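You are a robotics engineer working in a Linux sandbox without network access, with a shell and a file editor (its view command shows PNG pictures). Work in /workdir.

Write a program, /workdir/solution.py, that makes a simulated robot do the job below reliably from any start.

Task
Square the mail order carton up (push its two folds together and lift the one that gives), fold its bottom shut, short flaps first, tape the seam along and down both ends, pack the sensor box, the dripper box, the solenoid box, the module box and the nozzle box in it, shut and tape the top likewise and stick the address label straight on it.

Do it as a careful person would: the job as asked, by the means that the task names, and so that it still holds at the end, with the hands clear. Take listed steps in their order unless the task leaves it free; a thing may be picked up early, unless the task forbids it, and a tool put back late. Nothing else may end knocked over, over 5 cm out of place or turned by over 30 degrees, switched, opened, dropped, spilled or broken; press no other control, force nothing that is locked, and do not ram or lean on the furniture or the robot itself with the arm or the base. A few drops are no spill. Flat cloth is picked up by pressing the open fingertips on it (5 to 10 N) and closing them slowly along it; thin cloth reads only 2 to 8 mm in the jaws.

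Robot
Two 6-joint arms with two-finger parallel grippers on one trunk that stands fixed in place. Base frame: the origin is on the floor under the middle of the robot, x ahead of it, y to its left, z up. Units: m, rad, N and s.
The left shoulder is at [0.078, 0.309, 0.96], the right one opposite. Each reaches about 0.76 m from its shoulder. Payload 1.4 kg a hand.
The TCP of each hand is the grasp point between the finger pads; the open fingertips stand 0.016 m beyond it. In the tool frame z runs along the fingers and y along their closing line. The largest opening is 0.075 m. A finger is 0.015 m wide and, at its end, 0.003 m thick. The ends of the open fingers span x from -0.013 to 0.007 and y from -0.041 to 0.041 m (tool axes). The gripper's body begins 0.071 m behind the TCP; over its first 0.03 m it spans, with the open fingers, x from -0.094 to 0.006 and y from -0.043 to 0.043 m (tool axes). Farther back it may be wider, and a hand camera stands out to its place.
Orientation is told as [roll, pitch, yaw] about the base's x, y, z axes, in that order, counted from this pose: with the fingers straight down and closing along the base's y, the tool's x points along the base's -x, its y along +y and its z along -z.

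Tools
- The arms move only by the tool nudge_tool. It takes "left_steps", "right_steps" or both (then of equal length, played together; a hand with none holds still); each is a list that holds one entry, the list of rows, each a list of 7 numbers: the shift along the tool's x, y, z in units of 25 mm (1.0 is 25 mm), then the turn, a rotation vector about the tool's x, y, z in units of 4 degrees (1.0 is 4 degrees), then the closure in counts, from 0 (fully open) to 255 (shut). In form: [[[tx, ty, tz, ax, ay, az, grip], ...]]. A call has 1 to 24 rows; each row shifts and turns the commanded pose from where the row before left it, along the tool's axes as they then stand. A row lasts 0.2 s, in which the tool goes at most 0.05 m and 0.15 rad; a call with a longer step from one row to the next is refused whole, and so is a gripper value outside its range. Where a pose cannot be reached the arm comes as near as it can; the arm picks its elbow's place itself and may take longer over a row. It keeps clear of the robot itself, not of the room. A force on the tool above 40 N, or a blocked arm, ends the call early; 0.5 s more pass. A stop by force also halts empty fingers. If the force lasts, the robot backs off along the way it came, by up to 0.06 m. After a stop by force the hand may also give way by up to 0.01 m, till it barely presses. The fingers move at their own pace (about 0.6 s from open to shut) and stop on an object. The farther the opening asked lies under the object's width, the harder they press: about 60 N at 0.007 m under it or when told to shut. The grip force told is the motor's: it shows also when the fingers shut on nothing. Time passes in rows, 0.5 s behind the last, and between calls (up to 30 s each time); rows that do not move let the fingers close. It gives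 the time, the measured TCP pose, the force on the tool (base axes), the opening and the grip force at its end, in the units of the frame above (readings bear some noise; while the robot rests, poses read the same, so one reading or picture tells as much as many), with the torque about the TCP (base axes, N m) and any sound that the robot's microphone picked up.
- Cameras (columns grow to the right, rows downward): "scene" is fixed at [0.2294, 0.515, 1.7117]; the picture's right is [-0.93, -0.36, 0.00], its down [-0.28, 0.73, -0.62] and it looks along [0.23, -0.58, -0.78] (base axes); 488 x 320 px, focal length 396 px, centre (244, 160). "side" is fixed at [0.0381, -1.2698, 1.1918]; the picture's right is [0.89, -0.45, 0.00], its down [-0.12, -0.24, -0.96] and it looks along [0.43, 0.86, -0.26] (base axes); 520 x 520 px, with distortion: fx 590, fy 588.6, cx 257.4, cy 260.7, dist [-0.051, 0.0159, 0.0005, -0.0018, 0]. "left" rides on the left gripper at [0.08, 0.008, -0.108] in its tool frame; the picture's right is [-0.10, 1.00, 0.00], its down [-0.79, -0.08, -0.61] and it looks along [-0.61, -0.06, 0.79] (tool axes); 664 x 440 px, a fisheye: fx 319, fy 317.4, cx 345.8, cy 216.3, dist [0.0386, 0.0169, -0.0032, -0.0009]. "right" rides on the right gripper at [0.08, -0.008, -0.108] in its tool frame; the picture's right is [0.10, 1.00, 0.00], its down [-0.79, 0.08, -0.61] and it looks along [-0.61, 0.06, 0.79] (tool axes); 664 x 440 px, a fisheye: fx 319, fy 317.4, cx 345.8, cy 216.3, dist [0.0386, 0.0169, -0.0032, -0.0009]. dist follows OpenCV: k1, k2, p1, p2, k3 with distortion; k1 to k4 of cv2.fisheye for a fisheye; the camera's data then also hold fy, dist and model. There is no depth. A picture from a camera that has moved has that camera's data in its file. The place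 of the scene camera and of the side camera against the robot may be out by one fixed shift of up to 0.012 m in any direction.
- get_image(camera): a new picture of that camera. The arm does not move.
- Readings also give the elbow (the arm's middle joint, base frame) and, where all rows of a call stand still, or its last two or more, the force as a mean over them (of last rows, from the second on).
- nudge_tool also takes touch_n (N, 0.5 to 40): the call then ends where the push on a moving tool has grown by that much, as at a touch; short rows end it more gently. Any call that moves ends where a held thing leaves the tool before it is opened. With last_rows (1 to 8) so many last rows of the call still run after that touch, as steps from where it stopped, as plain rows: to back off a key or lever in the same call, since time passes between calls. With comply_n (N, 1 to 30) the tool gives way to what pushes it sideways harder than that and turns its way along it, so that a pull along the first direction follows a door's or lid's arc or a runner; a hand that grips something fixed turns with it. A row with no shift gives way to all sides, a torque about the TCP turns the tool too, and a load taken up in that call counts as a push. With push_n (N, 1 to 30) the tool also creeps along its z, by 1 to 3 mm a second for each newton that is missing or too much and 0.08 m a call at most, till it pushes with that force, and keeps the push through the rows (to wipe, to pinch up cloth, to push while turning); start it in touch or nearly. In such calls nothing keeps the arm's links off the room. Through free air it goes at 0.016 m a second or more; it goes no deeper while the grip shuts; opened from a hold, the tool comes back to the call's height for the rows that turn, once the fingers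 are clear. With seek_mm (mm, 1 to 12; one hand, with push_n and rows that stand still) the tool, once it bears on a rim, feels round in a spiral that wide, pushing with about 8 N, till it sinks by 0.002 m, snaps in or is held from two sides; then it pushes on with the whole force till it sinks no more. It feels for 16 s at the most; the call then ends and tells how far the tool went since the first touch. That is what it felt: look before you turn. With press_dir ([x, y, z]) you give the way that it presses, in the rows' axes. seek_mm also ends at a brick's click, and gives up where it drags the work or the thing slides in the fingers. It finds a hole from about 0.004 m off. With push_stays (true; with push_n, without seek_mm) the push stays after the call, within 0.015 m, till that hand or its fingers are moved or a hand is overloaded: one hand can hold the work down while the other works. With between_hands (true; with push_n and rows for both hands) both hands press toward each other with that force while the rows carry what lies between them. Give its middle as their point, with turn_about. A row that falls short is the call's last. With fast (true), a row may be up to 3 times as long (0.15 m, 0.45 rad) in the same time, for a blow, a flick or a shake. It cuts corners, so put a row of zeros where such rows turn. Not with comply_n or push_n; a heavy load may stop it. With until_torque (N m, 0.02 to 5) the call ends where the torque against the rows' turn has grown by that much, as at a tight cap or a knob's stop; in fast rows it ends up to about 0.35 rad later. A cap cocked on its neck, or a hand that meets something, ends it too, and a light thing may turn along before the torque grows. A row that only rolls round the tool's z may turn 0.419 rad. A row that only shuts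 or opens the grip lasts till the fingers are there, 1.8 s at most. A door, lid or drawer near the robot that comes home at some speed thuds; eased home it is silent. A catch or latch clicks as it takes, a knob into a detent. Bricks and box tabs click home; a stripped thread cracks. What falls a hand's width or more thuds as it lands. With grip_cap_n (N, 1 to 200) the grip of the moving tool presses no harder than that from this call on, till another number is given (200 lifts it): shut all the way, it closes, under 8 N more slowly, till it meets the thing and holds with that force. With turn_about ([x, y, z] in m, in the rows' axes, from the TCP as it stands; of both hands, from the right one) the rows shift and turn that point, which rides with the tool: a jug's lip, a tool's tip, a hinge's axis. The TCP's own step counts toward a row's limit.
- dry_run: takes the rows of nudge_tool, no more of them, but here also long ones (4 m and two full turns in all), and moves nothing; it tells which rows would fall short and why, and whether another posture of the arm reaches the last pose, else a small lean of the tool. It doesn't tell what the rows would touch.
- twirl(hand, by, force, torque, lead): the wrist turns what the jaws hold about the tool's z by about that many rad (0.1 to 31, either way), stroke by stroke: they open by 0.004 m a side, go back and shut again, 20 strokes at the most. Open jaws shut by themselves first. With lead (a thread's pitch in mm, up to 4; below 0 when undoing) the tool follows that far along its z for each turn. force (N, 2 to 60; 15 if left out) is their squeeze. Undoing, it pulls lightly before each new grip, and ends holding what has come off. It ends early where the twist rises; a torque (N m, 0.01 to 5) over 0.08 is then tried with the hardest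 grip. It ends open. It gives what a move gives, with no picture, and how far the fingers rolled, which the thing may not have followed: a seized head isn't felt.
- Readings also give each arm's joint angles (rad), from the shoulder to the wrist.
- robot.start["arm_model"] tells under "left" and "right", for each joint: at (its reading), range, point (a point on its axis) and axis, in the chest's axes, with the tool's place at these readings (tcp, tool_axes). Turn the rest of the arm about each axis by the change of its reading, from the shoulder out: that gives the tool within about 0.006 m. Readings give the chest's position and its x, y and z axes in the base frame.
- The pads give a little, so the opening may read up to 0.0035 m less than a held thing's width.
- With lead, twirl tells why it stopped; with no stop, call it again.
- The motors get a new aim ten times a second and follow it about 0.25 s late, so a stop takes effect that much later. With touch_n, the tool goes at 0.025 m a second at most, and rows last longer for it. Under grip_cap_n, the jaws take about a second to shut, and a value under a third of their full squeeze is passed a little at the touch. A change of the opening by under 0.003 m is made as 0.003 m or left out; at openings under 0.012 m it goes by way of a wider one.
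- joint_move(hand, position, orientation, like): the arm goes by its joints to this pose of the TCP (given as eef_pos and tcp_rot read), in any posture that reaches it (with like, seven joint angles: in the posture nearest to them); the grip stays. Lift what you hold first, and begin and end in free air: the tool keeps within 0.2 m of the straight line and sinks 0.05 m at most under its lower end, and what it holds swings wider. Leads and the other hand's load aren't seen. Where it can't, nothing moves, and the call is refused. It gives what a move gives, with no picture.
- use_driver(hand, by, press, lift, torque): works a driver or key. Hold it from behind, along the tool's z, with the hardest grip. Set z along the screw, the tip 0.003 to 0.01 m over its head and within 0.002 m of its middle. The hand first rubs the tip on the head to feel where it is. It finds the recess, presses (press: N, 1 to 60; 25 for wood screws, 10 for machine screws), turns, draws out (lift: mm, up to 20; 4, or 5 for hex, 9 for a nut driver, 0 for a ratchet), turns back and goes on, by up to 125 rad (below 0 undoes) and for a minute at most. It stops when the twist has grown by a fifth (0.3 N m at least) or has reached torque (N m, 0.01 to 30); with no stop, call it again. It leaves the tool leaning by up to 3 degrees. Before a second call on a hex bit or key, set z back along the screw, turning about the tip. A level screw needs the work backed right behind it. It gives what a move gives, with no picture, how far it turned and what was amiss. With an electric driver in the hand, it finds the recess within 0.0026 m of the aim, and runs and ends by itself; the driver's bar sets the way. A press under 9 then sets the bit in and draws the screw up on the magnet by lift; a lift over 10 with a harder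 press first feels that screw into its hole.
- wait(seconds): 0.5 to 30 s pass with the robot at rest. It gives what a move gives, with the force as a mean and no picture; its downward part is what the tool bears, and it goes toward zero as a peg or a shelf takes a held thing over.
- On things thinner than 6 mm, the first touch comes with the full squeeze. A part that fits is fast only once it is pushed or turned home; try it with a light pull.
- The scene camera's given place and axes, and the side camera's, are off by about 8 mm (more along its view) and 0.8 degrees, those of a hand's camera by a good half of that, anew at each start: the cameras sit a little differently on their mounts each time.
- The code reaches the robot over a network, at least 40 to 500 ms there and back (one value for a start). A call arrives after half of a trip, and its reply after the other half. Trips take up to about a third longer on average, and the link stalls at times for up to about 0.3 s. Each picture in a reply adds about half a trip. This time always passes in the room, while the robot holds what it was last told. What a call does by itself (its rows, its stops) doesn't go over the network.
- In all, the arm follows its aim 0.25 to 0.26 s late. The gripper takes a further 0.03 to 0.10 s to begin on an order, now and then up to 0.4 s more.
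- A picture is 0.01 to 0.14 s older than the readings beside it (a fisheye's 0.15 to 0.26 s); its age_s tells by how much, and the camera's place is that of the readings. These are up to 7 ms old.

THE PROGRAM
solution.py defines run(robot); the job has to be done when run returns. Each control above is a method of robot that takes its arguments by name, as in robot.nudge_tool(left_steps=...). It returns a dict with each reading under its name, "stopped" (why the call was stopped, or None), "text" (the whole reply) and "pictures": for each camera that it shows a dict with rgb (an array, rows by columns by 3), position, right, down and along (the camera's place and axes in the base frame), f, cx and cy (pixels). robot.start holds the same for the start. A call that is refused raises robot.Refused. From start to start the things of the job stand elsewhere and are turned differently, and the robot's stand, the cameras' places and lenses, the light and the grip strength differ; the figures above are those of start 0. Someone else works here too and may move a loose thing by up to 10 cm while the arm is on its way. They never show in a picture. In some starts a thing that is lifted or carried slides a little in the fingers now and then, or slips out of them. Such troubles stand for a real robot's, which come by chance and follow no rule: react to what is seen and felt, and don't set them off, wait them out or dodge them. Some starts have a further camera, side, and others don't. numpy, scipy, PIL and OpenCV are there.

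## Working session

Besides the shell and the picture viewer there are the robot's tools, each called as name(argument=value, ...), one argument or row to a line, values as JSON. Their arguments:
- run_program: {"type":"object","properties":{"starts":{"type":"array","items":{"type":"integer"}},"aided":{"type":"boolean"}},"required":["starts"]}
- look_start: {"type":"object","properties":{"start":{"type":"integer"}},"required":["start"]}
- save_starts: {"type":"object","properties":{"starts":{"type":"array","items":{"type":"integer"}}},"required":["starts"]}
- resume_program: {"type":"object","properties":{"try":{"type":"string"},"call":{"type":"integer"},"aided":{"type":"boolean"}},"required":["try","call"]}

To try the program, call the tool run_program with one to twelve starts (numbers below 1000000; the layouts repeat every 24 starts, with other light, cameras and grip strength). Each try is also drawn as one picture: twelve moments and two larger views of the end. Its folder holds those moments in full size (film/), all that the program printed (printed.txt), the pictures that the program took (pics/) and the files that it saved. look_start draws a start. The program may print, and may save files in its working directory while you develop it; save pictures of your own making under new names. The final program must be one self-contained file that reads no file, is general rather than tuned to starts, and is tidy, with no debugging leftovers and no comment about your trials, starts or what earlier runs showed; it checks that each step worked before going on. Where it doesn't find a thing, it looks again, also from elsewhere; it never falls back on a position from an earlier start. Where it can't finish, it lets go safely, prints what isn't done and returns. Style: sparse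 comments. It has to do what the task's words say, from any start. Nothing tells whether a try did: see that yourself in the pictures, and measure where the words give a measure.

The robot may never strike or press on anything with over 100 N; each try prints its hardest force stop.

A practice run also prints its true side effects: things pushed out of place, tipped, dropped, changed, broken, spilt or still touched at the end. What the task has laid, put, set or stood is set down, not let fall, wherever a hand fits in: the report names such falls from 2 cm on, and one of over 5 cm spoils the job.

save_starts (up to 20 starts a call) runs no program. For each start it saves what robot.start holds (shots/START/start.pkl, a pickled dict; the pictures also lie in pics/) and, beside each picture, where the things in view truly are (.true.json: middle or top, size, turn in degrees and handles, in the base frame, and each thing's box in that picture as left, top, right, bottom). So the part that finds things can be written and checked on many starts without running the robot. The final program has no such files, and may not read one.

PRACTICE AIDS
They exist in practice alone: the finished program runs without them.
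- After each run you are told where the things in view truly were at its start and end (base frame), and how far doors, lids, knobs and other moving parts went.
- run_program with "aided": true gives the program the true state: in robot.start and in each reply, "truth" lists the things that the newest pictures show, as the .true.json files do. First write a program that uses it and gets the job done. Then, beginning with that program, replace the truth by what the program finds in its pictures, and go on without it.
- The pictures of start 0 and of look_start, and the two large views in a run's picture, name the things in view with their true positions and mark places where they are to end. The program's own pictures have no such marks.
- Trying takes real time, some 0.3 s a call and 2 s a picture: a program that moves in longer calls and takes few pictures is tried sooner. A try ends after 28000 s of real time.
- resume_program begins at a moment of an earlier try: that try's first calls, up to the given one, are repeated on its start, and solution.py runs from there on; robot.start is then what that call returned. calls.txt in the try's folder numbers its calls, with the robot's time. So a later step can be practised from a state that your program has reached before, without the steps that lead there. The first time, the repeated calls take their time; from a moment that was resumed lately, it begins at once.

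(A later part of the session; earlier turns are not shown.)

```bash
cd /workdir && sed -n 1,64p src/job.py && sed -n 730,1146p src/job.py
```

```text
# ---------------------------------------------------------------- the job
GUN_BALLS = np.array([[0.04 + 0.03 * math.cos(a), 0.007 + 0.03 * math.sin(a), 0, 0.03] for a in np.arange(6) * math.pi / 3]
                     + [[0.138, -0.044, z, 0.018] for z in (-0.012, 0.012)] + [[0.105, -0.03, 0, 0.026]]
                     + [[x, -0.017, 0, 0.017] for x in (-0.14, -0.11, -0.08, -0.05, -0.02)])
ROLLER, ROLLER_R = np.array([0.143, -0.051, 0]), 0.011
FLOOR = TABLE + 2 * CARD
CORNER = np.array([0.007, 0.003, TIP])
# where the boxes go: from the carton's middle away from the left arm and to the left, and on which other box
SLOTS = {"module": (0.088, 0.033, None), "nozzle": (0.003, 0.033, None), "sensor": (0.071, -0.033, None),
         "dripper": (0.073, -0.033, "sensor"), "solenoid": (0.081, 0.033, "module")}
SPARE_SLOT = (-0.008, -0.033, None)
# where the carton stands for each part of the job: x, y and the heading of its seam
SHORT_FLAPS, TAPING, TIPPING, PACKING = (0.46, -0.14, -60 * D2R), (0.46, -0.14, -35 * D2R), (0.48, -0.1, 0), (0.425, -0.03, -42 * D2R)
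LYING = (0.56, -0.205, -12 * D2R)


def on_table(place):
    return pose([*place[:2], TABLE], rz(place[2]))


def standing(place):
    """An open carton that stands upright at a place."""
    M = pose([*place[:2], TABLE + CARD / 2 + HIGH_LONG], rz(place[2] - math.pi / 2) @ ry(-math.pi / 2))
    return Carton(M @ pose([0, 0, -WIDE / 2 - CARD / 2]), math.pi / 2, [[math.pi / 2] * 4, [0] * 4])


def floor_frame(carton):
    """Frame on the floor of the open carton, x along it and away from the left arm."""
    M = carton.middle
    return pose([*M[:2, 3], FLOOR], rz(wrap(math.atan2(M[1, 1], M[0, 1]) + 0.7, math.pi) - 0.7))


def end_walls(F):
    return [(F @ pose([end * (LONG / 2 + 0.1), 0, 0]), np.array([0.1, 0.1, up])) for end, up in ((-1, 0.215), (1, 0.183))]


def over_slot(F, T):
    """Where the tool last stops on its way down to these poses in the carton."""
    along, _, high = np.moveaxis((inv(F) @ T)[..., :3, 3], -1, 0)
    return pose(np.multiply.outer(0.25 * np.minimum(0.055 - along, 0), F[:3, 0]) + np.multiply.outer(np.maximum(0.025, 0.063 - high), EZ)) @ T


def gun_grasp(tilt, flip):
    return pose(GUN_GRIP, frame(ry(-np.asarray(tilt, float)) @ -EZ, y=flip * EY))


GUN_GRIP, GUN_TILTS = np.array([-0.07, -0.017, 0]), np.arange(0, 61, 10) * D2R
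GUN_GRASPS, TAPING_GRASP = gun_grasp(GUN_TILTS, 1), gun_grasp(0.1, -1)


class Job(Eyes, Aided):
    def __init__(self, link):
        super().__init__(link)
        self.home = self.gun_spot = self.grasp = self.in_spare_slot = None
        self.cleared = self.gun_home = self.label_laid = self.labelled = False
        self.long_flaps_shut = self.given_up = False
        self.flat_tries, self.strips, self.drift = 0, 0, 0.0

    @property
    def taped(self):
        return self.carton.taped if self.carton else 0

            raise
        self.strips, self.long_flaps_shut = 0, False

    def box_grasps(self, name):
        """Tool poses in a box's frame that take it from above, and what each costs."""
        half = self.things[name][1]
        turns = np.arange(4) if half[0] < 0.033 else np.array([0, 2])
        tilt, turn, along = grid(np.arange(-55, 56, 5) * D2R, turns, (-0.022, -0.011, 0, 0.011, 0.022))
        spot = np.c_[along, 0 * along, 0 * along + max(0.023 - half[2], half[2] - 0.014)]
        G = pose(np.zeros(3), rz(turn * math.pi / 2)) @ pose(spot, aimed(0, tilt))
        keep = np.abs(along) < half[turn.astype(int) % 2] - 0.007
        return G[keep], (0.2 * np.abs(tilt) + 15 * np.abs(along) + 0.5 * (turn % 2))[keep]

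    def box_balls(self, name, grasp):
        half = self.things[name][1]
        size = 0.7 * half[2]
        centres = grid((-1, 0, 1), (-1, 1), (-1, 1)).T * (half - 0.8 * size)
        return np.c_[apply(inv(grasp), centres), np.full(len(centres), size)]

    def rate_grasps(self, arm, name, T, carton=None):
        """Scores tool poses at which the open hand comes down on a box."""
        table, *rest = self.fixed((name,))
        ways = pose([[0, 0, 0], [0, 0, 0.04]]) @ T.reshape(-1, 1, 4, 4)
        score = self.rate(arm, ways, rest + (carton or self.carton).boxes(), [table], 0.075, False, keep=2500)
        return score.reshape(T.shape[:-2])

    def take_box(self, arm, name, P, grasp):
        T = P @ grasp
        self.approach(arm, [pose(0.045 * EZ) @ T, T], 0.075)
        T = self.glance(arm, name) @ T
        self.follow({arm: [pose(0.04 * EZ) @ T, T]}, 0.06)
        self.jaws({arm: 0}, grip_cap_n=14)
        print('took', name, arm.gap, arm.force)  #dev
        if arm.gap < 0.02:
            self.doubtful.add(name)
            raise Failed("the fingers have missed the %s box" % name)
        if arm.gap > 2 * self.things[name][1][int(abs(grasp[1, 1]) > 0.5)] + 0.002:
            grasp = inv(self.things[name][0]) @ T
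        arm.holds, arm.held, self.grasp = name, self.box_balls(name, grasp), grasp
        self.follow({arm: pose(0.045 * EZ) @ T}, 0.08)

    def slot_grasps(self, name, carton):
        """The grasps with which the left hand can set a box into its slot, and what each costs."""
        G, cost = self.box_grasps(name)
        F, T = floor_frame(carton), self.slot(name, carton) @ G
        gap = 2 * self.things[name][1][1] + 0.006
        score = self.rate(self.left, np.stack([over_slot(F, T), T], 1), end_walls(F), (), gap, False) - 9 * (np.abs(G[:, 1, 1]) < 0.5)
        keep = score > min(0.5, score.max() - 0.15)
        return G[keep], cost[keep] - score[keep]

    def slot(self, name, carton):
        along, row, under = SPARE_SLOT if name == self.in_spare_slot else SLOTS[name]
        below = 0 if under in (None, self.in_spare_slot) else 2 * self.things[under][1][2]
        return floor_frame(carton) @ pose([along, row, below + self.things[name][1][2]])

    def free_spots(self, name):
        """Places on the table for a box, and what each is worth: most where it is out of the way and ready to be packed.

        A box that stands on end is set on an edge, from where it lies down.
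        """
        L, half = self.left, self.things[name][1]
        tips, more = ((-0.8, 0.8), 0.02) if half[2] > half[0] else ((0,), 0)
        x, y, twist, tip = grid(np.arange(self.edge + 0.045 + more, 0.68, 0.025), np.arange(-0.1, self.rims[1] - 0.04 - more, 0.025), (-0.5, 0, 0.5), tips)
        A = rz(np.arctan2(y - L.base[1], x - L.base[0]) + twist) @ ry(tip)
        spots = pose(np.c_[x, y, TABLE + np.abs(A[:, 2]) @ half], A)
        rim = grid((-1, 0, 1), (-1, 0, 1), (0,)).T * half @ np.swapaxes(spots[:, :3, :3], 1, 2) + spots[:, None, :3, 3]
        room = box_distance(rim, self.everything((name, "table"))).min(-1) - more
        aside = box_distance(rim, self.work_zone()).min(-1) > 0.02
        keep = (room > 0.022) & (norm(spots[:, :3, 3] - self.things[name][0][:3, 3]) > 0.02)
        if not keep.any():
            raise Failed("there is no free spot for the %s box" % name)
        spots, packing = spots[keep], standing(PACKING)
        G, cost = self.slot_grasps(name, packing)
        ready = self.rate_grasps(L, name, spots[:, None] @ G[np.argsort(cost)[:4]], packing).max(1)
        worth = np.maximum(ready, -1) + (2 * aside + 8 * np.minimum(room, 0.045) + 0.5 * y)[keep]
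        worth -= 8 * np.maximum(norm(spots[:, :2, 3] - L.base[:2]) - 0.55, 0)
        return np.vstack([spots, spots @ pose(np.zeros(3), rz(math.pi))]), np.tile(worth, 2)

    def restage(self, name):
        """Moves a box to a better spot; a hand that can't stand square to it takes it askew."""
        P, half = self.things[name]
        spots, worth = self.free_spots(name)
        G, cost = self.box_grasps(name)
        twist, side = grid((0, -0.35, 0.35), (0, -0.2, 0.2, -0.38, 0.38))
        askew = P @ pose(np.outer(0.02 * np.abs(side), EZ), rz(twist) @ rx(side))
        cost = cost + np.outer(2.5 * np.abs(twist) + 4 * np.abs(side), 1 + 9 * (np.abs(G[:, 1, 1]) < 0.5))
        plans = []
        for arm in self.arms:
            picks = self.rate_grasps(arm, name, askew[:, None] @ G)
            totals = 2 * picks - cost
            some = np.argsort(-totals.max(0))[:20]
            skew = totals.argmax(0)[some]
            best = np.argsort(30 * np.maximum(norm(spots[:, :2, 3] - arm.base[:2]) - 0.62, 0) - worth)[:120]
            score = np.minimum(self.rate_grasps(arm, name, spots[best, None] @ G[some]), picks[skew, some])
            total = score + totals[skew, some] + worth[best, None] - 9 * (score < 0)
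            i, j = np.unravel_index(total.argmax(), total.shape)
            plans.append((total[i, j], score[i, j], arm, askew[skew[j]], G[some[j]]))
        _, score, arm, taken, grasp = max(plans, key=lambda plan: plan[0])
        print('restage', name, arm.hand, score.round(2), (logr((inv(P) @ taken)[:3, :3]) / D2R).round()[::2])  #dev
        if score > -0.3:
            self.take_box(arm, name, taken, grasp)
            self.set_down(arm)

    def set_down(self, arm):
        name, grasp = arm.holds, self.grasp
        spots, worth = self.free_spots(name)
        score = self.rate_grasps(arm, name, spots @ grasp)
        spot = spots[np.argmax(score + worth - 9 * (score < 0) + 9 * np.minimum(score, 0))]
        print('   to', spot[:2, 3])  #dev
        self.approach(arm, [pose(0.04 * EZ) @ spot @ grasp, spot @ grasp], within=0.004)
        self.aid_note('carry', arm)  #dev
        self.follow({arm: pose(-0.002 * EZ) @ spot @ grasp}, 0.05)
        self.jaws({arm: 0.075})
        arm.release()
        self.things[name] = spot, self.things[name][1]
        self.follow({arm: pose(0.05 * EZ) @ arm.goal}, 0.1)
        self.seek(name, self.shoot(arm, "scene"))

    def packing_grasp(self, name, carton):
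        """The best grasp that takes a box from where it lies to its slot, and its score."""
        G, cost = self.slot_grasps(name, carton)
        score = self.rate_grasps(self.left, name, self.things[name][0] @ np.stack([G, pose(np.zeros(3), rz(math.pi)) @ G]), carton)
        turned, k = np.unravel_index(np.argmax(2 * score - cost), score.shape)
        return self.things[name][0] @ pose(np.zeros(3), rz(turned * math.pi)), G[k], score[turned, k]

    def in_the_way(self, name):
        P, half = self.things[name]
        near = box_distance(apply(P, grid((-1, 0, 1), (-1, 0, 1), (0,)).T * half), self.work_zone()).min() < 0.005
        return near or self.packing_grasp(name, standing(PACKING))[2] < 0.1

    def work_zone(self):
        half = np.array([LONG / 2 + 0.015, WIDE / 2 + 0.015, 0.1])
        zone = [(on_table(place), half) for place in (SHORT_FLAPS, TAPING, TIPPING, PACKING)]
        return zone + [(self.carton.T, np.array([HIGH_LONG + FLAP, LONG / 2 + 0.025, 0.1]))] * bool(self.carton.shear < 0.5)

    def clear_work_zone(self):
        """Moves the boxes that are in the way, or that couldn't be taken later, to spots beside the work."""
        for _ in range(3):
            for name in sorted(SLOTS, key=lambda name: -self.things[name][0][1, 3]):
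                if self.in_the_way(name):
                    self.restage(name)
        self.cleared = True

    def slot_way(self, name, grasp):
        """Tool poses from above the open carton down to a box's slot, with the hand's camera inside the near flap."""
        L, F, T = self.left, floor_frame(self.carton), self.slot(name, self.carton) @ grasp
        last = over_slot(F, T)
        heights = np.linspace(0.238, last[2, 3] - FLOOR, 9)
        rows = (inv(F) @ T)[1, 3] * np.clip((0.203 - heights) / 0.09, 0, 1)
        s, lean = grid(np.arange(-0.03, 0.081, 0.005), np.arange(15, 61, 5) * D2R)
        options = F @ np.array([pose(np.c_[s, 0 * s + y, 0 * s + z], aimed(0, lean)) for y, z in zip(rows, heights)])
        options[-1] = last
        held, L.held = L.held, self.box_balls(name, grasp)
        try:
            way = self.thread(L, options, [end_walls(F)] * 9, [()] * 9, 2 * self.things[name][1][1], what="reaching into the carton")
        finally:
            L.held = held
        return np.concatenate([way, [T]])

    def pack_box(self, name):
        L = self.left
        P, grasp, score = self.packing_grasp(name, self.carton)
        print('pack', name, score.round(2), 'tilt', (math.acos(-grasp[2, 2]) / D2R) // 1, grasp[:3, 3])  #dev
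        if score < -0.1:
            return self.restage(name)
        way = self.slot_way(name, grasp)
        self.take_box(L, name, P, grasp)
        self.clear_of(L, way)
        self.reach(L, way[0])
        self.confirm(L)
        self.follow({L: way[1:-1]}, 0.08)
        self.refine(L, within=0.002)
        self.aid_note('carry', L)  #dev
        self.follow({L: pose(-0.002 * EZ) @ way[-1]}, 0.04)
        errs(self)  #dev
        if (L.T - way[-1])[2, 3] > 0.016:
            self.in_spare_slot = self.in_spare_slot or name
            self.follow({L: way[-2::-1]}, 0.1)
            raise Failed("the %s box doesn't go down into its place" % name)
        self.jaws({L: L.gap + 0.009})
        L.release()
        self.packed.add(name)
        self.follow({L: way[-2::-1]}, 0.1)
        self.aid_note('packed', L)  #dev

    def label_spot(self):
        """Where the label's middle goes: on the right half of the top, its long side along the seam."""
        return self.foot_frame() @ pose([0, -0.04, 2 * HIGH_LONG + 1.5 * CARD])

    def label_way(self, spot, grasp):
        """Tool poses that touch the label's far edge down, lay it flat from there and draw away."""
        steps = ((0.076, 0.1, 25), (0.076, 0.07, 25), (0.077, 0.056, 25), (0.089, 0.038, 25), (0.096, 0.02, 25), (0.098, 0.009, 27),
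                 (0.098, 0.014, 27), (0.135, 0.022, 27), (0.14, 0.08, 27))
        return np.stack([spot @ tip_pose([LABEL[0] - back, 0, up], ry(pitch * D2R) @ grasp) for back, up, pitch in steps], -3)

    def label_pick(self, place):
        """The worth, poses and grasp of the left hand's best way to the label, if the carton stands at this place."""
        L, P = self.left, self.things["feeder"][0]
        shift = pose([*place[:2], TABLE], rz(place[2])) @ inv(self.foot_frame())
        boxes = self.carton.but(T=shift @ self.carton.T).boxes()
        heading, pitch, flip = grid(np.arange(-30, 31, 10) * D2R, np.arange(5, 31, 5) * D2R, (1, -1))
        grasp = frame(rz(heading)[..., 0], y=flip[:, None] * EZ)
        T = P @ tip_pose([0.016 - LABEL[0], 0, 0], ry(pitch) @ grasp)
        pick = np.stack([T @ pose([0, 0, -0.04]), T, pose(0.04 * EZ) @ T, pose(0.1 * EZ) @ T], 1)
        score = np.minimum(self.rate(L, pick, self.fixed(("feeder",)) + boxes, [(P @ FEEDER[0], FEEDER[1])], 0.03, False),
                           self.rate(L, self.label_way(shift @ self.label_spot(), grasp), self.fixed(), boxes, 0.0, False))
        k = np.argmax(score - np.abs(heading) - pitch)
        print('label', np.round(place, 2), score[k].round(2), heading[k] / D2R, pitch[k] / D2R, flip[k])  #dev
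        return score[k], pick[k], grasp[k]

    def take_label(self):
        L = self.left
        self.seek("feeder")
        worth, pick, grasp = self.label_pick(self.carton_place())
        if worth < 0.2:
            places = grid((0.42, 0.46), (-0.14, -0.18, -0.22), np.array([-35, -15]) * D2R).T
            self.herd(self.foot_frame(), max(places, key=lambda place: min(self.label_pick(place)[0], 0.6) - norm(place - TAPING)))
            worth, pick, grasp = self.label_pick(self.carton_place())
        self.approach(L, pick, 0.03, 0.002)
        self.glance(L, "feeder")
        self.aid_note('label near', L)  #dev
        self.follow({L: pick[1]}, 0.05)
        self.refine(L, within=0.002)
        self.jaws({L: 0}, grip_cap_n=20)
        self.follow({L: pick[2:]}, 0.05)
        print('label left on feeder', [label_share(shot, self.things["feeder"][0]).round(2) for shot in self.shoot(L, "scene")])  #dev
        self.grasp, L.holds = grasp, "label"
        self.aid_note('label held', L)  #dev
        sheet = np.c_[grid((0.025, 0.055, 0.085), (-0.022, 0.022)).T, np.zeros(6)] @ ry(0.23).T
        L.held = np.c_[sheet @ grasp + TIP * EZ, np.full(6, 0.02)]

    def stick_label(self):
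        """Lays the label on the top, if it doesn't lie there yet, and rubs it down."""
        L, R, spot = self.left, self.right, self.label_spot()
        way = self.label_way(spot, self.grasp)
        press = [(0.03, 0, 0.07), (0.03, 0, 0.015), (0.03, 0, 0), (0, 0, 0)]
        rub = [(x, y, 0) for y, s in ((0, 1), (0.028, -1), (-0.028, 1)) for x in (-0.058 * s, 0, 0.058 * s)]
        apart_from = [L.solve(way[5])[0]] * len(press) + [False] * len(rub)
        tips = apply(spot, press + rub)
        self.approach(L, way)
        self.confirm(L)
        self.follow({L: way[1]}, 0.06)
        self.refine(L)
        L.held = None
        poses = self.tip_way(R, tips, np.tile(-EZ, (len(tips), 1)), [self.carton] * len(tips), range(12), apart_from, "pressing the label")
        self.label_laid = True
        self.follow({L: way[2:6]}, 0.03)
        self.reach(R, poses[0], 0)
        self.follow({R: poses[1]}, 0.06)
        self.refine(R, within=0.003)
        R.push = -5 * EZ
        self.follow({R: poses[2:4]}, 0.04)
        self.follow({L: way[6]}, 0.04, grips={L: 0.014})
        L.release()
        self.follow({L: way[7:]}, 0.04)
        self.brace(R.solve(poses[3:])[0], 12)
        self.follow({R: poses[4:]}, 0.05)
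        self.lift_off(R)
        self.lift_off(L)
        self.see_carton()
        spot = self.label_spot()
        shares = [label_share(shot, spot) for shot in self.look(spot[:3, 3], 0.36)]
        print('label on carton', np.round(shares, 2))  #dev
        self.label_laid = self.labelled = max(shares) > 0.3
        if not self.labelled:
            raise Failed("the label doesn't show on the carton")

    def clear_of(self, arm, way):
        """Parks the other hand if it is in this one's way."""
        if self.clearance(arm, arm.solve(np.array(way))[0], ()).min() < 0.05:
            self.park(self.other(arm))

    def approach(self, arm, way, gap=None, within=0.003):
        self.clear_of(arm, way)
        self.reach(arm, way[0], gap)
        self.refine(arm, within=within)

    def back_off(self, arm):
        """Draws a hand a little away from what it touches."""
        arm.push, arm.point, arm.goal = None, TIP * EZ, arm.T
        if arm.holds == "carton" or arm.holds == "label" and self.label_laid:
            self.jaws({arm: 0.03}, grip_cap_n=200)
            arm.release()
        elif arm.holds in (*BOXES, "gun"):
            self.jaws({arm: 0})
            if arm.gap < 0.008:
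                self.doubtful.add(arm.holds)
                arm.release()
        elif not arm.holds and arm.grip > 250 and arm.gap > 0.008:
            self.jaws({arm: 0.075})
        if self.clearance(arm, arm.q, self.everything()) < 0.012:
            ways = unit(grid((-1, 0, 1), (-1, 0, 1), (0.01, 1, 3)).T - 0.5 * arm.T[:3, 2])
            options = pose(ways[:, None] * np.array([0.015, 0.03, 0.05])[:, None]) @ arm.T
            q, margin = arm.solve(options)
            room = np.minimum(self.clearance(arm, q, self.everything()), 0.03)
            self.follow({arm: options[np.argmax(room.sum(1) + 0.3 * np.minimum(margin.min(1), 0))]}, 0.06)
        if not arm.synced:
            self.sync(arm)

    def recover(self):
        """Takes the hands off the work, and finds the carton and whatever else may have moved anew."""
        for arm in self.arms:
            self.back_off(arm)
        if not self.unknown:
            for arm in self.arms:
                if arm.holds not in (None, "gun"):
                    self.park(arm)
            self.see_carton()
            shots = self.shoot("scene")
            for name in ("gun", "feeder", *BOXES):
                if name in (*self.packed, self.left.holds, self.right.holds) or not (name in self.doubtful or self.is_gone(shots, name)):
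                    continue
                if name in BOXES and self.carton.stands and self.carton.upper and self.shows_inside(name):
                    self.packed.add(name)
                elif name != "feeder" or not (self.label_laid or self.left.holds):
                    self.seek(name)
        self.unsure = False

    def stands_at(self, place, slack=1):
        return np.all(np.abs(self.carton_place() - place) < np.multiply(slack, [0.013, 0.013, 0.08]))

    def opening_step(self):
        c = self.carton
        if not self.cleared:
            return "make room", self.clear_work_zone
        if c.shear < 20 * D2R and (place := self.flat_plan()) is not None:
            return "slide the flat carton into reach", self.place_flat, place
        if not c.stands and c.shear < 70 * D2R:
            return "square the carton up", self.square
        return "stand the carton up", self.stand_up, 0, (0.455, -0.12, -62 * D2R)

    def closing_step(self, end):
        flaps, name = self.carton.flaps[end] / D2R, ("bottom", "top")[end]
        place = TAPING if end or flaps[1::2].min() > 78 or flaps[::2].max() > 15 else SHORT_FLAPS
        if self.long_flaps_shut and flaps[::2].min() > 38:
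            return ("tape the " + name, self.tape) if self.can_tape() else ("slide the carton round", self.herd, self.foot_frame(), TAPING)
        if not self.stands_at(place, 1 + 2 * (flaps.max() > 15 and (end or place is SHORT_FLAPS))) and flaps[::2].max() < 15:
            return "slide the carton to close the " + name, self.slide_carton, place
        if flaps[::2].max() < 15 and flaps[1::2].min() < 78:
            for wall in (1, 3):
                if flaps[wall] < 15:
                    return "bend a short %s flap" % name, self.break_crease, wall
            return "fold the short %s flaps" % name, (self.shut_short_flaps, self.latch_short_flaps)[end]
        for wall in (0, 2):
            if flaps[wall] < 15:
                return "bend a long %s flap" % name, self.break_crease, wall
        return "fold the long %s flaps" % name, self.shut_long_flaps

    def next_step(self):
        """What is to be done now, going by the state of things: words, a method and its arguments."""
        c = self.carton
        if self.unsure:
            return "look things over", self.recover
        for arm in self.arms:
            if arm.holds == "gun":
                return "lay the tape gun down", self.put_gun, self.gun_spot
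            if arm.holds in BOXES:
                return "set the %s box down" % arm.holds, self.set_down, arm
        if self.given_up:
            return None if self.gun_home or self.gun_spot is None else ("put the tape gun back", self.return_gun)
        if not self.calibrated:
            return "find the flat carton", self.calibrate
        if self.unknown:
            return "find the things on the table", self.survey
        for name in SLOTS:
            P, half = self.things[name]
            if name not in self.packed and P[2, 3] > TABLE + half[::2].min() + 0.004:
                return "lay the %s box flat" % name, self.restage, name
        if self.taped < 2 and not self.gun_is_ready():
            return "turn the tape gun round", self.stage_gun
        if self.taped == 0:
            return self.closing_step(0) if c.stands else self.opening_step()
        if self.taped == 1:
            if not c.stands:
                return "stand the carton on its bottom", self.stand_up, 1, PACKING
            if not c.upper:
                return ("tip the carton over", self.lay_down) if self.stands_at(TIPPING, (3.4, 2, 2)) else ("slide the carton round", self.herd, self.foot_frame(), TIPPING)
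            for name in SLOTS:
                if name not in self.packed:
                    if not self.stands_at(PACKING, 1 + bool(self.packed)):
                        return "slide the carton to pack it", self.slide_carton, PACKING
                    return "pack the %s box" % name, self.pack_box, name
            return self.closing_step(1)
        if not self.gun_home:
            return "put the tape gun back", self.return_gun
        if not self.labelled:
            return ("stick the label on", self.stick_label) if self.left.holds or self.label_laid else ("take the label", self.take_label)
        return None

    def attempt(self, words, method, *arguments):
        self.aid_step(words)  #dev
        try:
            method(*arguments)
        except (Failed, ValueError, self.link.Refused) as error:
            print("Couldn't %s: %s" % (words, error))
            if not isinstance(error, Failed): import traceback; print(traceback.format_exc())  #dev
            self.unsure = True

    def work(self):
        tries = collections.Counter()
        while step := self.next_step():
            tries[step[0]] += 1
            if tries[step[0]] <= (4 if self.unsure else 10):
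                self.attempt(*step)
                tries["look things over"] *= self.unsure
            elif self.given_up:
                break
            else:
                print("Gave up trying to", step[0])
                self.given_up, self.unsure, tries = True, False, collections.Counter()
        for arm in self.arms:
            self.attempt("draw back", self.back_off, arm)
            self.attempt("draw back", self.park, arm)
        left = [*["shutting and taping the bottom"] * (self.taped < 1), *("packing the %s box" % name for name in SLOTS if name not in self.packed),
                *["shutting and taping the top"] * (self.taped < 2), *["the label"] * (not self.labelled),
                *["putting the tape gun back"] * (self.gun_spot is not None and not self.gun_home)]
        print("Not done: " + ", ".join(left) if left else "The carton is packed, taped and labelled.")
```

```bash
cd /workdir && cat src/eyes.py
```

```text
# ---------------------------------------------------------------- looking
FINGERTIPS = np.array([[0.0055, -0.0398, TIP], [0.0055, 0.0398, TIP]])
ABOVE_FINGERS = rx(-0.27)
CALIBRATION_VIEWS = 13
# the parts of the table that are searched first, as middle and reach
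AREAS = {"board": ((0.85, -0.2), (0.2, 0.3)), "feeder": ((0.66, 0.08), (0.2, 0.3)), "gun": ((0.52, -0.6), (0.22, 0.25)),
         **dict.fromkeys(BOXES, ((0.56, 0.05), (0.3, 0.45)))}
# the room that things take up which aren't plain boxes
BULK = {"gun": [(pose([0.04, 0.007, 0]), np.array([0.052, 0.052, 0.029])), (pose([-0.09, -0.017, 0]), np.array([0.064, 0.012, 0.017])),
                (pose([0.125, -0.038, 0]), np.array([0.03, 0.025, 0.027]))],
        "feeder": [(pose([0.015, 0, -0.0375]), np.array([0.072, 0.06, 0.0375]))],
        "board": [(BOARD[0] @ pose([0, 0, -0.025]), BOARD[1] + [0.005, 0.005, 0.028]), (pose([0.17, -0.5, 0]), np.array([0.15, 0.3, 0.11]))]}


def unsmall(T):
    return np.concatenate([T[..., :3, 3], logr(T[..., :3, :3])], -1)


def find_flat(shots):
    """The flat carton, as cameras show it that may be off by centimetres, and the share of its outline found."""
    carton = Carton(pose((TABLE + CARD / 2) * EZ))
    poses, halves = carton.plates()
    axes = [*area((0.47, -0.15), (0.21, 0.3), 0.03), around(0, 0.8, 0.13)]
    T = planar(scan(shots, face_points(poses, halves, 200), ON_CARD, planar, axes)[0][0])
    x, _, share = fit(shots, lambda x: T @ planar(x) @ pose(x[3] * EZ) @ poses, halves, (0.03, 0.03, 0.1, 0.02), CARD_COLOURS, (0.03, 0.015, 0.008))
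    return carton.but(T=T @ planar(x) @ carton.T), share


def camera_error(shot, carton, sigma, search=0.0):
    """The shift and turn of a camera with which it sees the carton as given, their information, and the share of the outline found."""
    poses, halves = carton.plates()
    x, T = np.zeros(6), shot.T
    if search:
        points = face_points(poses, halves, 200)
        x[3:] = scan([shot], points, ON_CARD, lambda X: T @ pose(np.zeros(3), Rot.from_rotvec(-X).as_matrix()) @ inv(T),
                     [around(0, search, 0.05)] * 3)[0][0]
    return fit([shot], lambda x: T @ inv(T @ small(x)) @ poses, halves, sigma, CARD_COLOURS, (0.025, 0.012, 0.006, 0.003), x)


def find_fingertips(shots, view):
    """The pixels of the open fingertips, which stay dark in all of a hand's pictures."""
    light = np.percentile([shot.tone[..., 2] for shot in shots], 75, axis=0)
    tips = []
    for column, row in view.astype(int):
        window = light[row - 35:row + 35, column - 30:column + 30]
        dark = window < (np.percentile(window, 5) + np.median(window[:10])) / 2
        parts = cv2.connectedComponents(dark.astype(np.uint8))[1]
        rows, columns = np.nonzero(parts == 1 + np.argmax(np.bincount(parts.ravel(), minlength=2)[1:]))
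        if not len(rows):
            raise Failed("a hand's camera doesn't show its fingers")
        tips.append([column - 30 + columns[rows <= rows.min() + 2].mean(), row - 35 + rows.min()])
    return np.array(tips)


class Eyes(Robot):
    """Keeps track of what is where on the table."""

    def __init__(self, link):
        super().__init__(link)
        self.tints, self.scene_error = {}, np.eye(4)
        self.scene = View(link.start["pictures"]["scene"]).T[:3, 3]
        self.carton, self.calibrated, self.things, self.packed, self.doubtful = None, False, {}, set(), set()
        self.last_seen, self.unsure, self.edge, self.rims = None, False, 0.25, (-1.0, 0.6)
        self.unknown = [(pose([0.7, -0.1, TABLE]), np.array([0.45, 0.9, 0.11])), (pose([0.9, -0.1, TABLE]), np.array([0.21, 0.9, 0.36]))]

    def fixed(self, without=()):
        """Boxes that stand for all on the table but the carton."""
        boxes = [(pose([self.edge + 0.5, -0.1, TABLE - 0.03]), np.array([0.5, 1.0, 0.03]))] * ("table" not in without)
        for name, (T, half) in self.things.items():
            if name not in (*without, *self.packed, self.left.holds, self.right.holds):
                boxes += [(T @ P, size) for P, size in BULK.get(name, [(np.eye(4), half)])]
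        return boxes + self.unknown

    def everything(self, without=()):
        return self.fixed(without) + (self.carton.boxes() if self.carton else [])

    def reach(self, arm, T, gap=None, hold=1):
        self.go(arm, T, self.everything(), gap, hold)

    def hides(self, arm, q, target, size):
        """How far the arm reaches into the scene camera's view of a thing of this size."""
        centres, radii = arm.body(q)
        far = norm(target - self.scene)
        beside = (norm(np.cross(centres - target, (self.scene - target) / far)) - radii) * far / norm(centres - self.scene)
        return np.maximum(size - beside.min(-1), 0)

    def park(self, arm):
        headings = arm.side * np.arange(35, 96, 10) * D2R
        options = tip_pose(arm.base + 0.27 * rz(headings)[..., 0], aimed(headings, 0.15))
        hidden = self.hides(arm, arm.solve(options)[0], np.array([0.46, -0.14, TABLE]), 0.28)
        T = options[np.argmin(hidden + 0.03 * np.abs(headings))]
        if apart(T, arm.goal)[0] > 0.01:
            self.reach(arm, T)

    def shoot(self, *cameras):
        spheres = [np.concatenate(column) for column in zip(*(arm.body(arm.q) for arm in self.arms))]
        shots = []
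        for camera in cameras:
            reply = self.link.get_image(camera=getattr(camera, "hand", camera))
            (name, pic), = reply["pictures"].items()
            T = camera.T @ camera.mount if name in SIDE else View(pic).T @ self.scene_error
            shots.append(Shot(pic, T, spheres, self.tints.get(name)))
            self.tints.setdefault(name, shots[-1].tint)
            shots[-1].name = name; record(self, shots[-1], pic, spheres, reply)  #dev
        return shots

    def viewpoints(self, arm, target, distances, heights, rolls):
        """Tool poses at which the hand's camera has the target in the clear part of its picture."""
        heading, height, far, roll = grid(np.arange(-120, 121, 15) * D2R, np.array(heights) * D2R, distances, np.array(rolls) * D2R)
        A = aimed(arm.heading(target) + heading, math.pi / 2 - height, roll) @ rz(math.pi / 2)
        return pose(target - far[:, None] * A[..., 2], A @ ABOVE_FINGERS) @ inv(arm.mount), np.abs(roll)

    def view_from(self, arm, target, distance, other_view=False, steep=False):
        """Takes a hand to where its camera sees the target well and the arm doesn't hide it from the scene camera."""
        options, rolled = self.viewpoints(arm, target, distance * np.array([0.85, 1, 1.2, 1.45]), (35, 45, 55, 65, 75), (-40, -20, 0, 20, 40))
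        q, margin = arm.solve(options)
        options, q, rolled = (part[margin > 0.08] for part in (options, q, rolled))
        if not len(options):
            return False
        eye = (options @ arm.mount)[:, :3, 3] - target
        cost = (0.25 * np.abs(q - arm.q).max(-1) + 0.4 * rolled + 2 * np.abs(np.log(norm(eye) / distance)) + (2 + 18 * steep) * np.abs(unit(eye)[:, 2] - 0.8 - 0.2 * steep)
                + 6 * self.hides(arm, q, target, 0.45 * distance) - 0.8 * arm.side * unit(eye)[:, 1])
        if other_view:
            cost += 1.2 * unit(eye) @ self.rng.normal(size=3)
        some = np.argsort(cost)[:250]
        room = self.clearance(arm, q[some], self.everything())
        if room.max() < 0.02:
            return False
        self.reach(arm, options[some[np.argmin(cost[some] + 100 * np.maximum(0.04 - room, 0))]], hold=2)
        return True

    def view_along(self, arm, target, direction, distances, heights, what):
        """Takes a hand to where its camera looks at the target as nearly in this direction as it can."""
        options = self.viewpoints(arm, target, distances, heights, range(-90, 91, 30))[0]
        cost = 2 * unit((options @ arm.mount)[:, :3, 3] - target) @ direction
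        self.reach(arm, options[self.choose(arm, options[:, None], self.everything(), cost=cost, what=what)], hold=2)

    def look(self, target, distance, arms=None, other_view=False, steep=False):
        """Pictures of a place from the free hands and from the scene camera."""
        target = np.array(target, float)
        arms = sorted((arm for arm in arms or self.arms if not arm.holds), key=lambda arm: norm(arm.tip - target))
        return self.shoot(*[arm for arm in arms if self.view_from(arm, target, distance, other_view, steep)], "scene")

    def calibration_poses(self, arm):
        """Postures, as unlike as can be, from which a hand sees the flat carton."""
        options = self.viewpoints(arm, self.carton.middle[:3, 3], (0.3, 0.36, 0.43, 0.52), (40, 50, 60, 70, 82), range(-120, 121, 30))[0]
        q, margin = arm.solve(options)
        options, q = options[margin > 0.12], q[margin > 0.12]
        free = self.clearance(arm, q, self.everything()) > 0.035
        options, q = options[free], q[free]
        chosen = [norm(q - arm.q).argmin()]
        while len(chosen) < CALIBRATION_VIEWS:
            chosen.append(norm((q[:, None] - q[chosen]) * [2, 1, 1, 1, 1, 0.7]).min(1).argmax())
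        for k in range(1, len(chosen)):
            chosen[k:] = sorted(chosen[k:], key=lambda i: np.abs(q[i] - q[chosen[k - 1]]).max())
        return options[chosen]

    def watch_flat(self, arm):
        """What a hand's camera sees of the flat carton and of its own fingers, from many postures."""
        self.park(self.other(arm))
        shots, views = [], []
        for T in self.calibration_poses(arm):
            self.reach(arm, T, 0.075, hold=2)
            shots += self.shoot(arm)
            x, info, share = camera_error(shots[-1], self.carton, [0.03] * 3 + [0.08] * 3, 0.15)
            if share > 0.5:
                noise = np.linalg.inv(info) + np.diag([0.0004] * 3 + [0.0015] * 3) ** 2
                views.append((*arm.state(), shots[-1].T, x, np.linalg.cholesky(np.linalg.inv(noise)).T))
        if len(views) < 8:
            raise Failed("the %s hand's camera doesn't see the flat carton" % arm.hand)
        tips = find_fingertips(shots, shots[0].project(FINGERTIPS, arm.mount))
        return [np.array(column) for column in zip(*views)], shots[0], tips

    def adjust(self, watched):
        """Fits both arms' errors and the carton's place to what the hands saw."""
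        M = self.carton.middle

        def misfits(x):
            back = M @ inv(planar(x[60:])) @ inv(M)
            parts = [x[60:] / [0.03, 0.03, 0.05]]
            for arm, z, ((q, tau, play, T, error, root), shot, tips) in zip(self.arms, x[:60].reshape(2, 30), watched):
                cal = CAL_MEAN + z * CAL_SIGMA
                mount = camera_mount(arm.hand) @ small(cal[6:12])
                off = (root @ (unsmall(inv(T) @ back @ true_pose(arm.hand, cal, q, tau, play) @ mount) - error)[..., None])[..., 0]
                parts += [z, (off / (1 + (off ** 2).mean(1, keepdims=True) / 4) ** 0.25).ravel(), (shot.project(FINGERTIPS, mount) - tips).ravel()]
            return np.concatenate(parts)

        result = least_squares(misfits, np.zeros(63), max_nfev=25)
        self.last_fit = result  #dev
        for arm, z in zip(self.arms, result.x[:60].reshape(2, 30)):
            arm.cal = CAL_MEAN + z * CAL_SIGMA
            arm.goal = arm.T
        self.carton.moved(M @ planar(result.x[60:]) @ inv(M))
        return np.sqrt(np.mean(result.fun ** 2))

    def calibrate(self):
        """Learns how the arms and the cameras truly stand, with the flat carton as the mark."""
        self.carton, self.tints = None, {}
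        for arm in self.arms:
            arm.cal = CAL_MEAN.copy()
            self.sync(arm)
            self.park(arm)
        first, share = find_flat(self.shoot("scene"))
        if share < 0.7:
            first, share = surest([find_flat(self.look((0.48, -0.25, TABLE), 0.45, other_view=True)), (first, share)])
        if share < 0.3:
            raise Failed("the flat carton isn't found")
        self.carton = first.but()
        watched = [self.watch_flat(arm) for arm in self.arms]
        self.park(self.right)
        shot, = self.shoot("scene")
        if apart(find_flat([shot])[0].middle, first.middle)[0] > 0.02 or self.adjust(watched) > 2.5:
            raise Failed("the pictures of the flat carton don't agree")
        self.scene_error = small(camera_error(shot, self.carton, [0.012] * 6, 0.04)[0])
        self.calibrated = True
        self.aid_frame()  #dev

    def survey(self):
        """Finds the table's edges and all that is on it."""
        shots = []
        for spots in (((0.55, 0.1), (0.5, -0.62)), ((0.45, 0.3), (0.68, -0.22))):
            arms = [arm for arm, spot in zip(self.arms, spots) if self.view_from(arm, np.r_[spot, TABLE], 0.4)]
            shots += self.shoot(*arms, "scene")
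        self.edge = find_edge(shots, grid((0,), np.linspace(-0.75, 0.3, 40), (TABLE,)).T, EX, np.arange(0.15, 0.5, 0.01))
        line = grid(np.linspace(0.4, 0.75, 20), (0,), (TABLE,)).T
        self.rims = find_edge(shots, line, EY, np.arange(-1.3, -0.8, 0.01)), -find_edge(shots, line, -EY, np.arange(-0.8, -0.25, 0.01))
        for name in AREAS:
            self.seek(name, shots)
        self.unknown = []

    def make_out(self, shots, name, centre, reach, guess):
        T, half, share = find_thing([shot.hide(self.carton) if self.carton.shear > 0.5 else shot for shot in shots], name, centre, reach, guess)
        if name in BOXES and guess is not None and T[:3, 0] @ guess[:3, 0] < 0:
            T = T @ pose(np.zeros(3), rz(math.pi))
        return T, half, share

    def seek(self, name, shots=()):
        """Finds a thing; while the find is doubtful, looks again from elsewhere and farther afield."""
        guess = self.things[name][0] if name in self.things else None
        centre, reach = AREAS[name] if guess is None else (guess[:2, 3], 0.13)
        spot = centre
        self.doubtful.add(name)
        for attempt in range(7):
            if attempt or not shots:
                near = [arm for arm in self.arms if norm(arm.base[:2] - spot) < 0.72]
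                shots = self.look([*spot, TABLE + 0.03], 0.3, near, attempt > 1)
            T, half, share = self.make_out(shots, name, centre, reach, guess)
            self.aid_thing(name, T, half, share)  #dev
            if share > 0.58 - 0.025 * attempt:
                self.things[name] = T, half
                return self.doubtful.remove(name)
            if attempt:
                centre, reach = AREAS[name]
            spot = T[:2, 3] if share > 0.25 and attempt % 3 < 2 else centre + self.rng.uniform(-0.7, 0.7, 2) * reach
        raise Failed("the %s isn't found" % name)

    def is_gone(self, shots, name):
        """Whether bare table shows where a thing should be."""
        T, half = self.things[name]
        points = np.vstack([apply(T @ P, 0.55 * size * grid(*[(-1, 0, 1)] * 3).T) for P, size in BULK.get(name, [(np.eye(4), half)])[:2]])
        return any(np.mean(shot.kinds(shot.project(points)) == KINDS.index("table")) > 0.2 for shot in shots)

    def glance(self, arm, name):
        """Checks from close by that a thing is still where it was; gives the small move that it is off by."""
        (old, size), shots = self.things[name], self.shoot(arm, "scene")
        T, half, share = self.make_out(shots, name, old[:2, 3], 0.12, old)
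        T, half, share = self.aid_thing(name, T, half, share, old)  #dev
        moved = np.any(np.array(apart(T, old)) > [0.014, 0.2]) or np.any(half != size)
        if share > 0.4 and not moved:
            self.things[name] = T, half
            return T @ inv(old)
        if share > 0.55 or self.is_gone(shots, name):
            self.doubtful.add(name)
            raise Failed("the %s isn't where it was" % name)
        return np.eye(4)

    def shows_inside(self, name):
        """Whether a box's colour shows through the mouth of the open carton."""
        M = self.carton.middle
        mouth = apply(M, grid((HIGH_LONG,), np.linspace(-0.46, 0.46, 40) * LONG, np.linspace(-0.44, 0.44, 30) * WIDE).T)
        shots = self.look(M[:3, 3], 0.36, [self.left], steep=True)
        share = max(np.mean(shot.kinds(shot.project(mouth)) == KINDS.index(BOXES[name][0])) for shot in shots)
        print('   inside', name, share)  #dev
        return share > 0.008

    def see_carton(self, *arms):
        """Finds the carton where it is expected; failing that, looks from elsewhere and for it in other states."""
        guess, spot = self.carton, self.carton.middle[:3, 3]
        for attempt in range(4):
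            shots = self.look(spot + 0.04 * EZ * guess.stands, 0.38 + 0.07 * (self.unsure or attempt > 0), arms, attempt > 0)
            carton, share = find_carton(shots, guess, 0.05, 0.28)
            if share < 0.65:
                states = [guess, self.last_seen or guess, *guess.toppled()] if (attempt or share < 0.4) and guess.shear > FLAT else [guess]
                finds = [(carton, share), *(find_carton(shots, state, 0.17, 1.2 + 0.4 * (guess.shear > FLAT)) for state in states)]
                doubts = [0, *(0.05 * (state is not guess) + np.dot(apart(found.middle, state.middle), [0.3, 0.05]) for state, (found, _) in zip(states, finds[1:]))]
                carton, share = finds[np.argmax([find[1] - doubt for find, doubt in zip(finds, doubts)])]
            carton, share = self.aid_carton(carton, share, 'see')  #dev
            if share > 0.65 - 0.05 * attempt:
                self.carton, self.last_seen = carton, carton.but()
                return
            spot = (spot + carton.middle[:3, 3]) / 2
        raise Failed("the carton isn't found")

    def confirm(self, *arms):
        """Makes sure that the carton hasn't been moved while the hands were on their way."""
        seen, share = find_carton(self.shoot(*arms, "scene"), self.carton, 0.12, 0.42, bent=False)
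        seen, share = self.aid_carton(seen, share, 'confirm')  #dev
        if share > 0.5 and np.any(np.array(apart(seen.middle, self.carton.middle)) > [0.012, 0.08]):
            self.carton = seen
            raise Failed("the carton isn't where it was")
```

```bash
cd /workdir && grep -n "STEP\|^Couldn\|inside" runs/098_start54/log.txt | cut -c1-150 | sed -n 15,45p; head -5 runs/098_start54/log.txt | cut -c1-200
```

```text
[0 0s] == find the flat carton
      [2] TEXT left joints allow a turn about the tool's z of: [2.094, -2.094]
      [4] TEXT right joints allow a turn about the tool's z of: [2.094, -2.094]
[65 125s] == find the things on the table
  [75] board 0.54 [ 0.816 -0.244]
```

```bash
cd /workdir && grep -n " == \|^Couldn\|inside" runs/098_start54/log.txt | cut -c1-150 | sed -n 15,32p; echo; grep -n " == \|^Couldn\|inside" runs/098_start62/log.txt | cut -c1-150
```

```text
126:[352 653s] == bend a long bottom flap
130:[372 699s] == bend a long bottom flap
134:[388 741s] == fold the long bottom flaps
138:[408 774s] == tape the bottom
189:[490 943s] == slide the carton round
194:[510 977s] == tip the carton over
198:[529 1014s] == stand the carton on its bottom
202:[547 1058s] == pack the module box
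211:[570 1101s] == pack the nozzle box
214:Couldn't pack the nozzle box: the nozzle isn't where it was
215:[573 1105s] == look things over
217:   inside nozzle 0.009166666666666667
218:[583 1124s] == pack the sensor box
227:[606 1164s] == pack the dripper box
236:[628 1198s] == pack the solenoid box
245:[651 1234s] == slide the carton to close the top
249:[672 1268s] == bend a short top flap
253:[689 1304s] == bend a short top flap

1:[0 0s] == find the flat carton
4:[63 110s] == find the things on the table
19:[79 125s] == turn the tape gun round
25:Couldn't turn the tape gun round: a move was stopped
26:[89 144s] == look things over
29:[99 157s] == turn the tape gun round
34:[115 179s] == make room
38:Couldn't make room: the fingers have missed the nozzle box
39:[121 194s] == look things over
43:[134 210s] == make room
66:[186 288s] == slide the flat carton into reach
78:[206 322s] == square the carton up
97:[238 382s] == square the carton up
116:[268 441s] == stand the carton up
120:[285 481s] == slide the carton to close the bottom
124:[303 509s] == bend a short bottom flap
128:[321 546s] == bend a short bottom flap
132:[337 583s] == fold the short bottom flaps
136:[359 618s] == slide the carton to close the bottom
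140:[379 649s] == bend a long bottom flap
144:[395 686s] == bend a long bottom flap
148:[412 729s] == fold the long bottom flaps
152:[432 764s] == tape the bottom
195:[512 932s] == slide the carton round
200:[532 968s] == tip the carton over
204:[551 1008s] == stand the carton on its bottom
208:[569 1048s] == pack the module box
217:Couldn't pack the module box: the module box doesn't go down into its place
218:[589 1088s] == look things over
220:[595 1098s] == set the module box down
224:[604 1109s] == pack the module box
234:[625 1143s] == pack the nozzle box
237:[625 1143s] == pack the nozzle box
240:[625 1143s] == pack the nozzle box
243:[625 1143s] == pack the nozzle box
246:[625 1143s] == pack the nozzle box
249:[625 1143s] == pack the nozzle box
252:[625 1143s] == pack the nozzle box
255:[625 1143s] == pack the nozzle box
258:[625 1143s] == pack the nozzle box
261:[625 1143s] == pack the nozzle box
265:[625 1143s] == put the tape gun back
270:[643 1176s] == draw back
271:[643 1176s] == draw back
272:[644 1181s] == draw back
273:[644 1181s] == draw back
```

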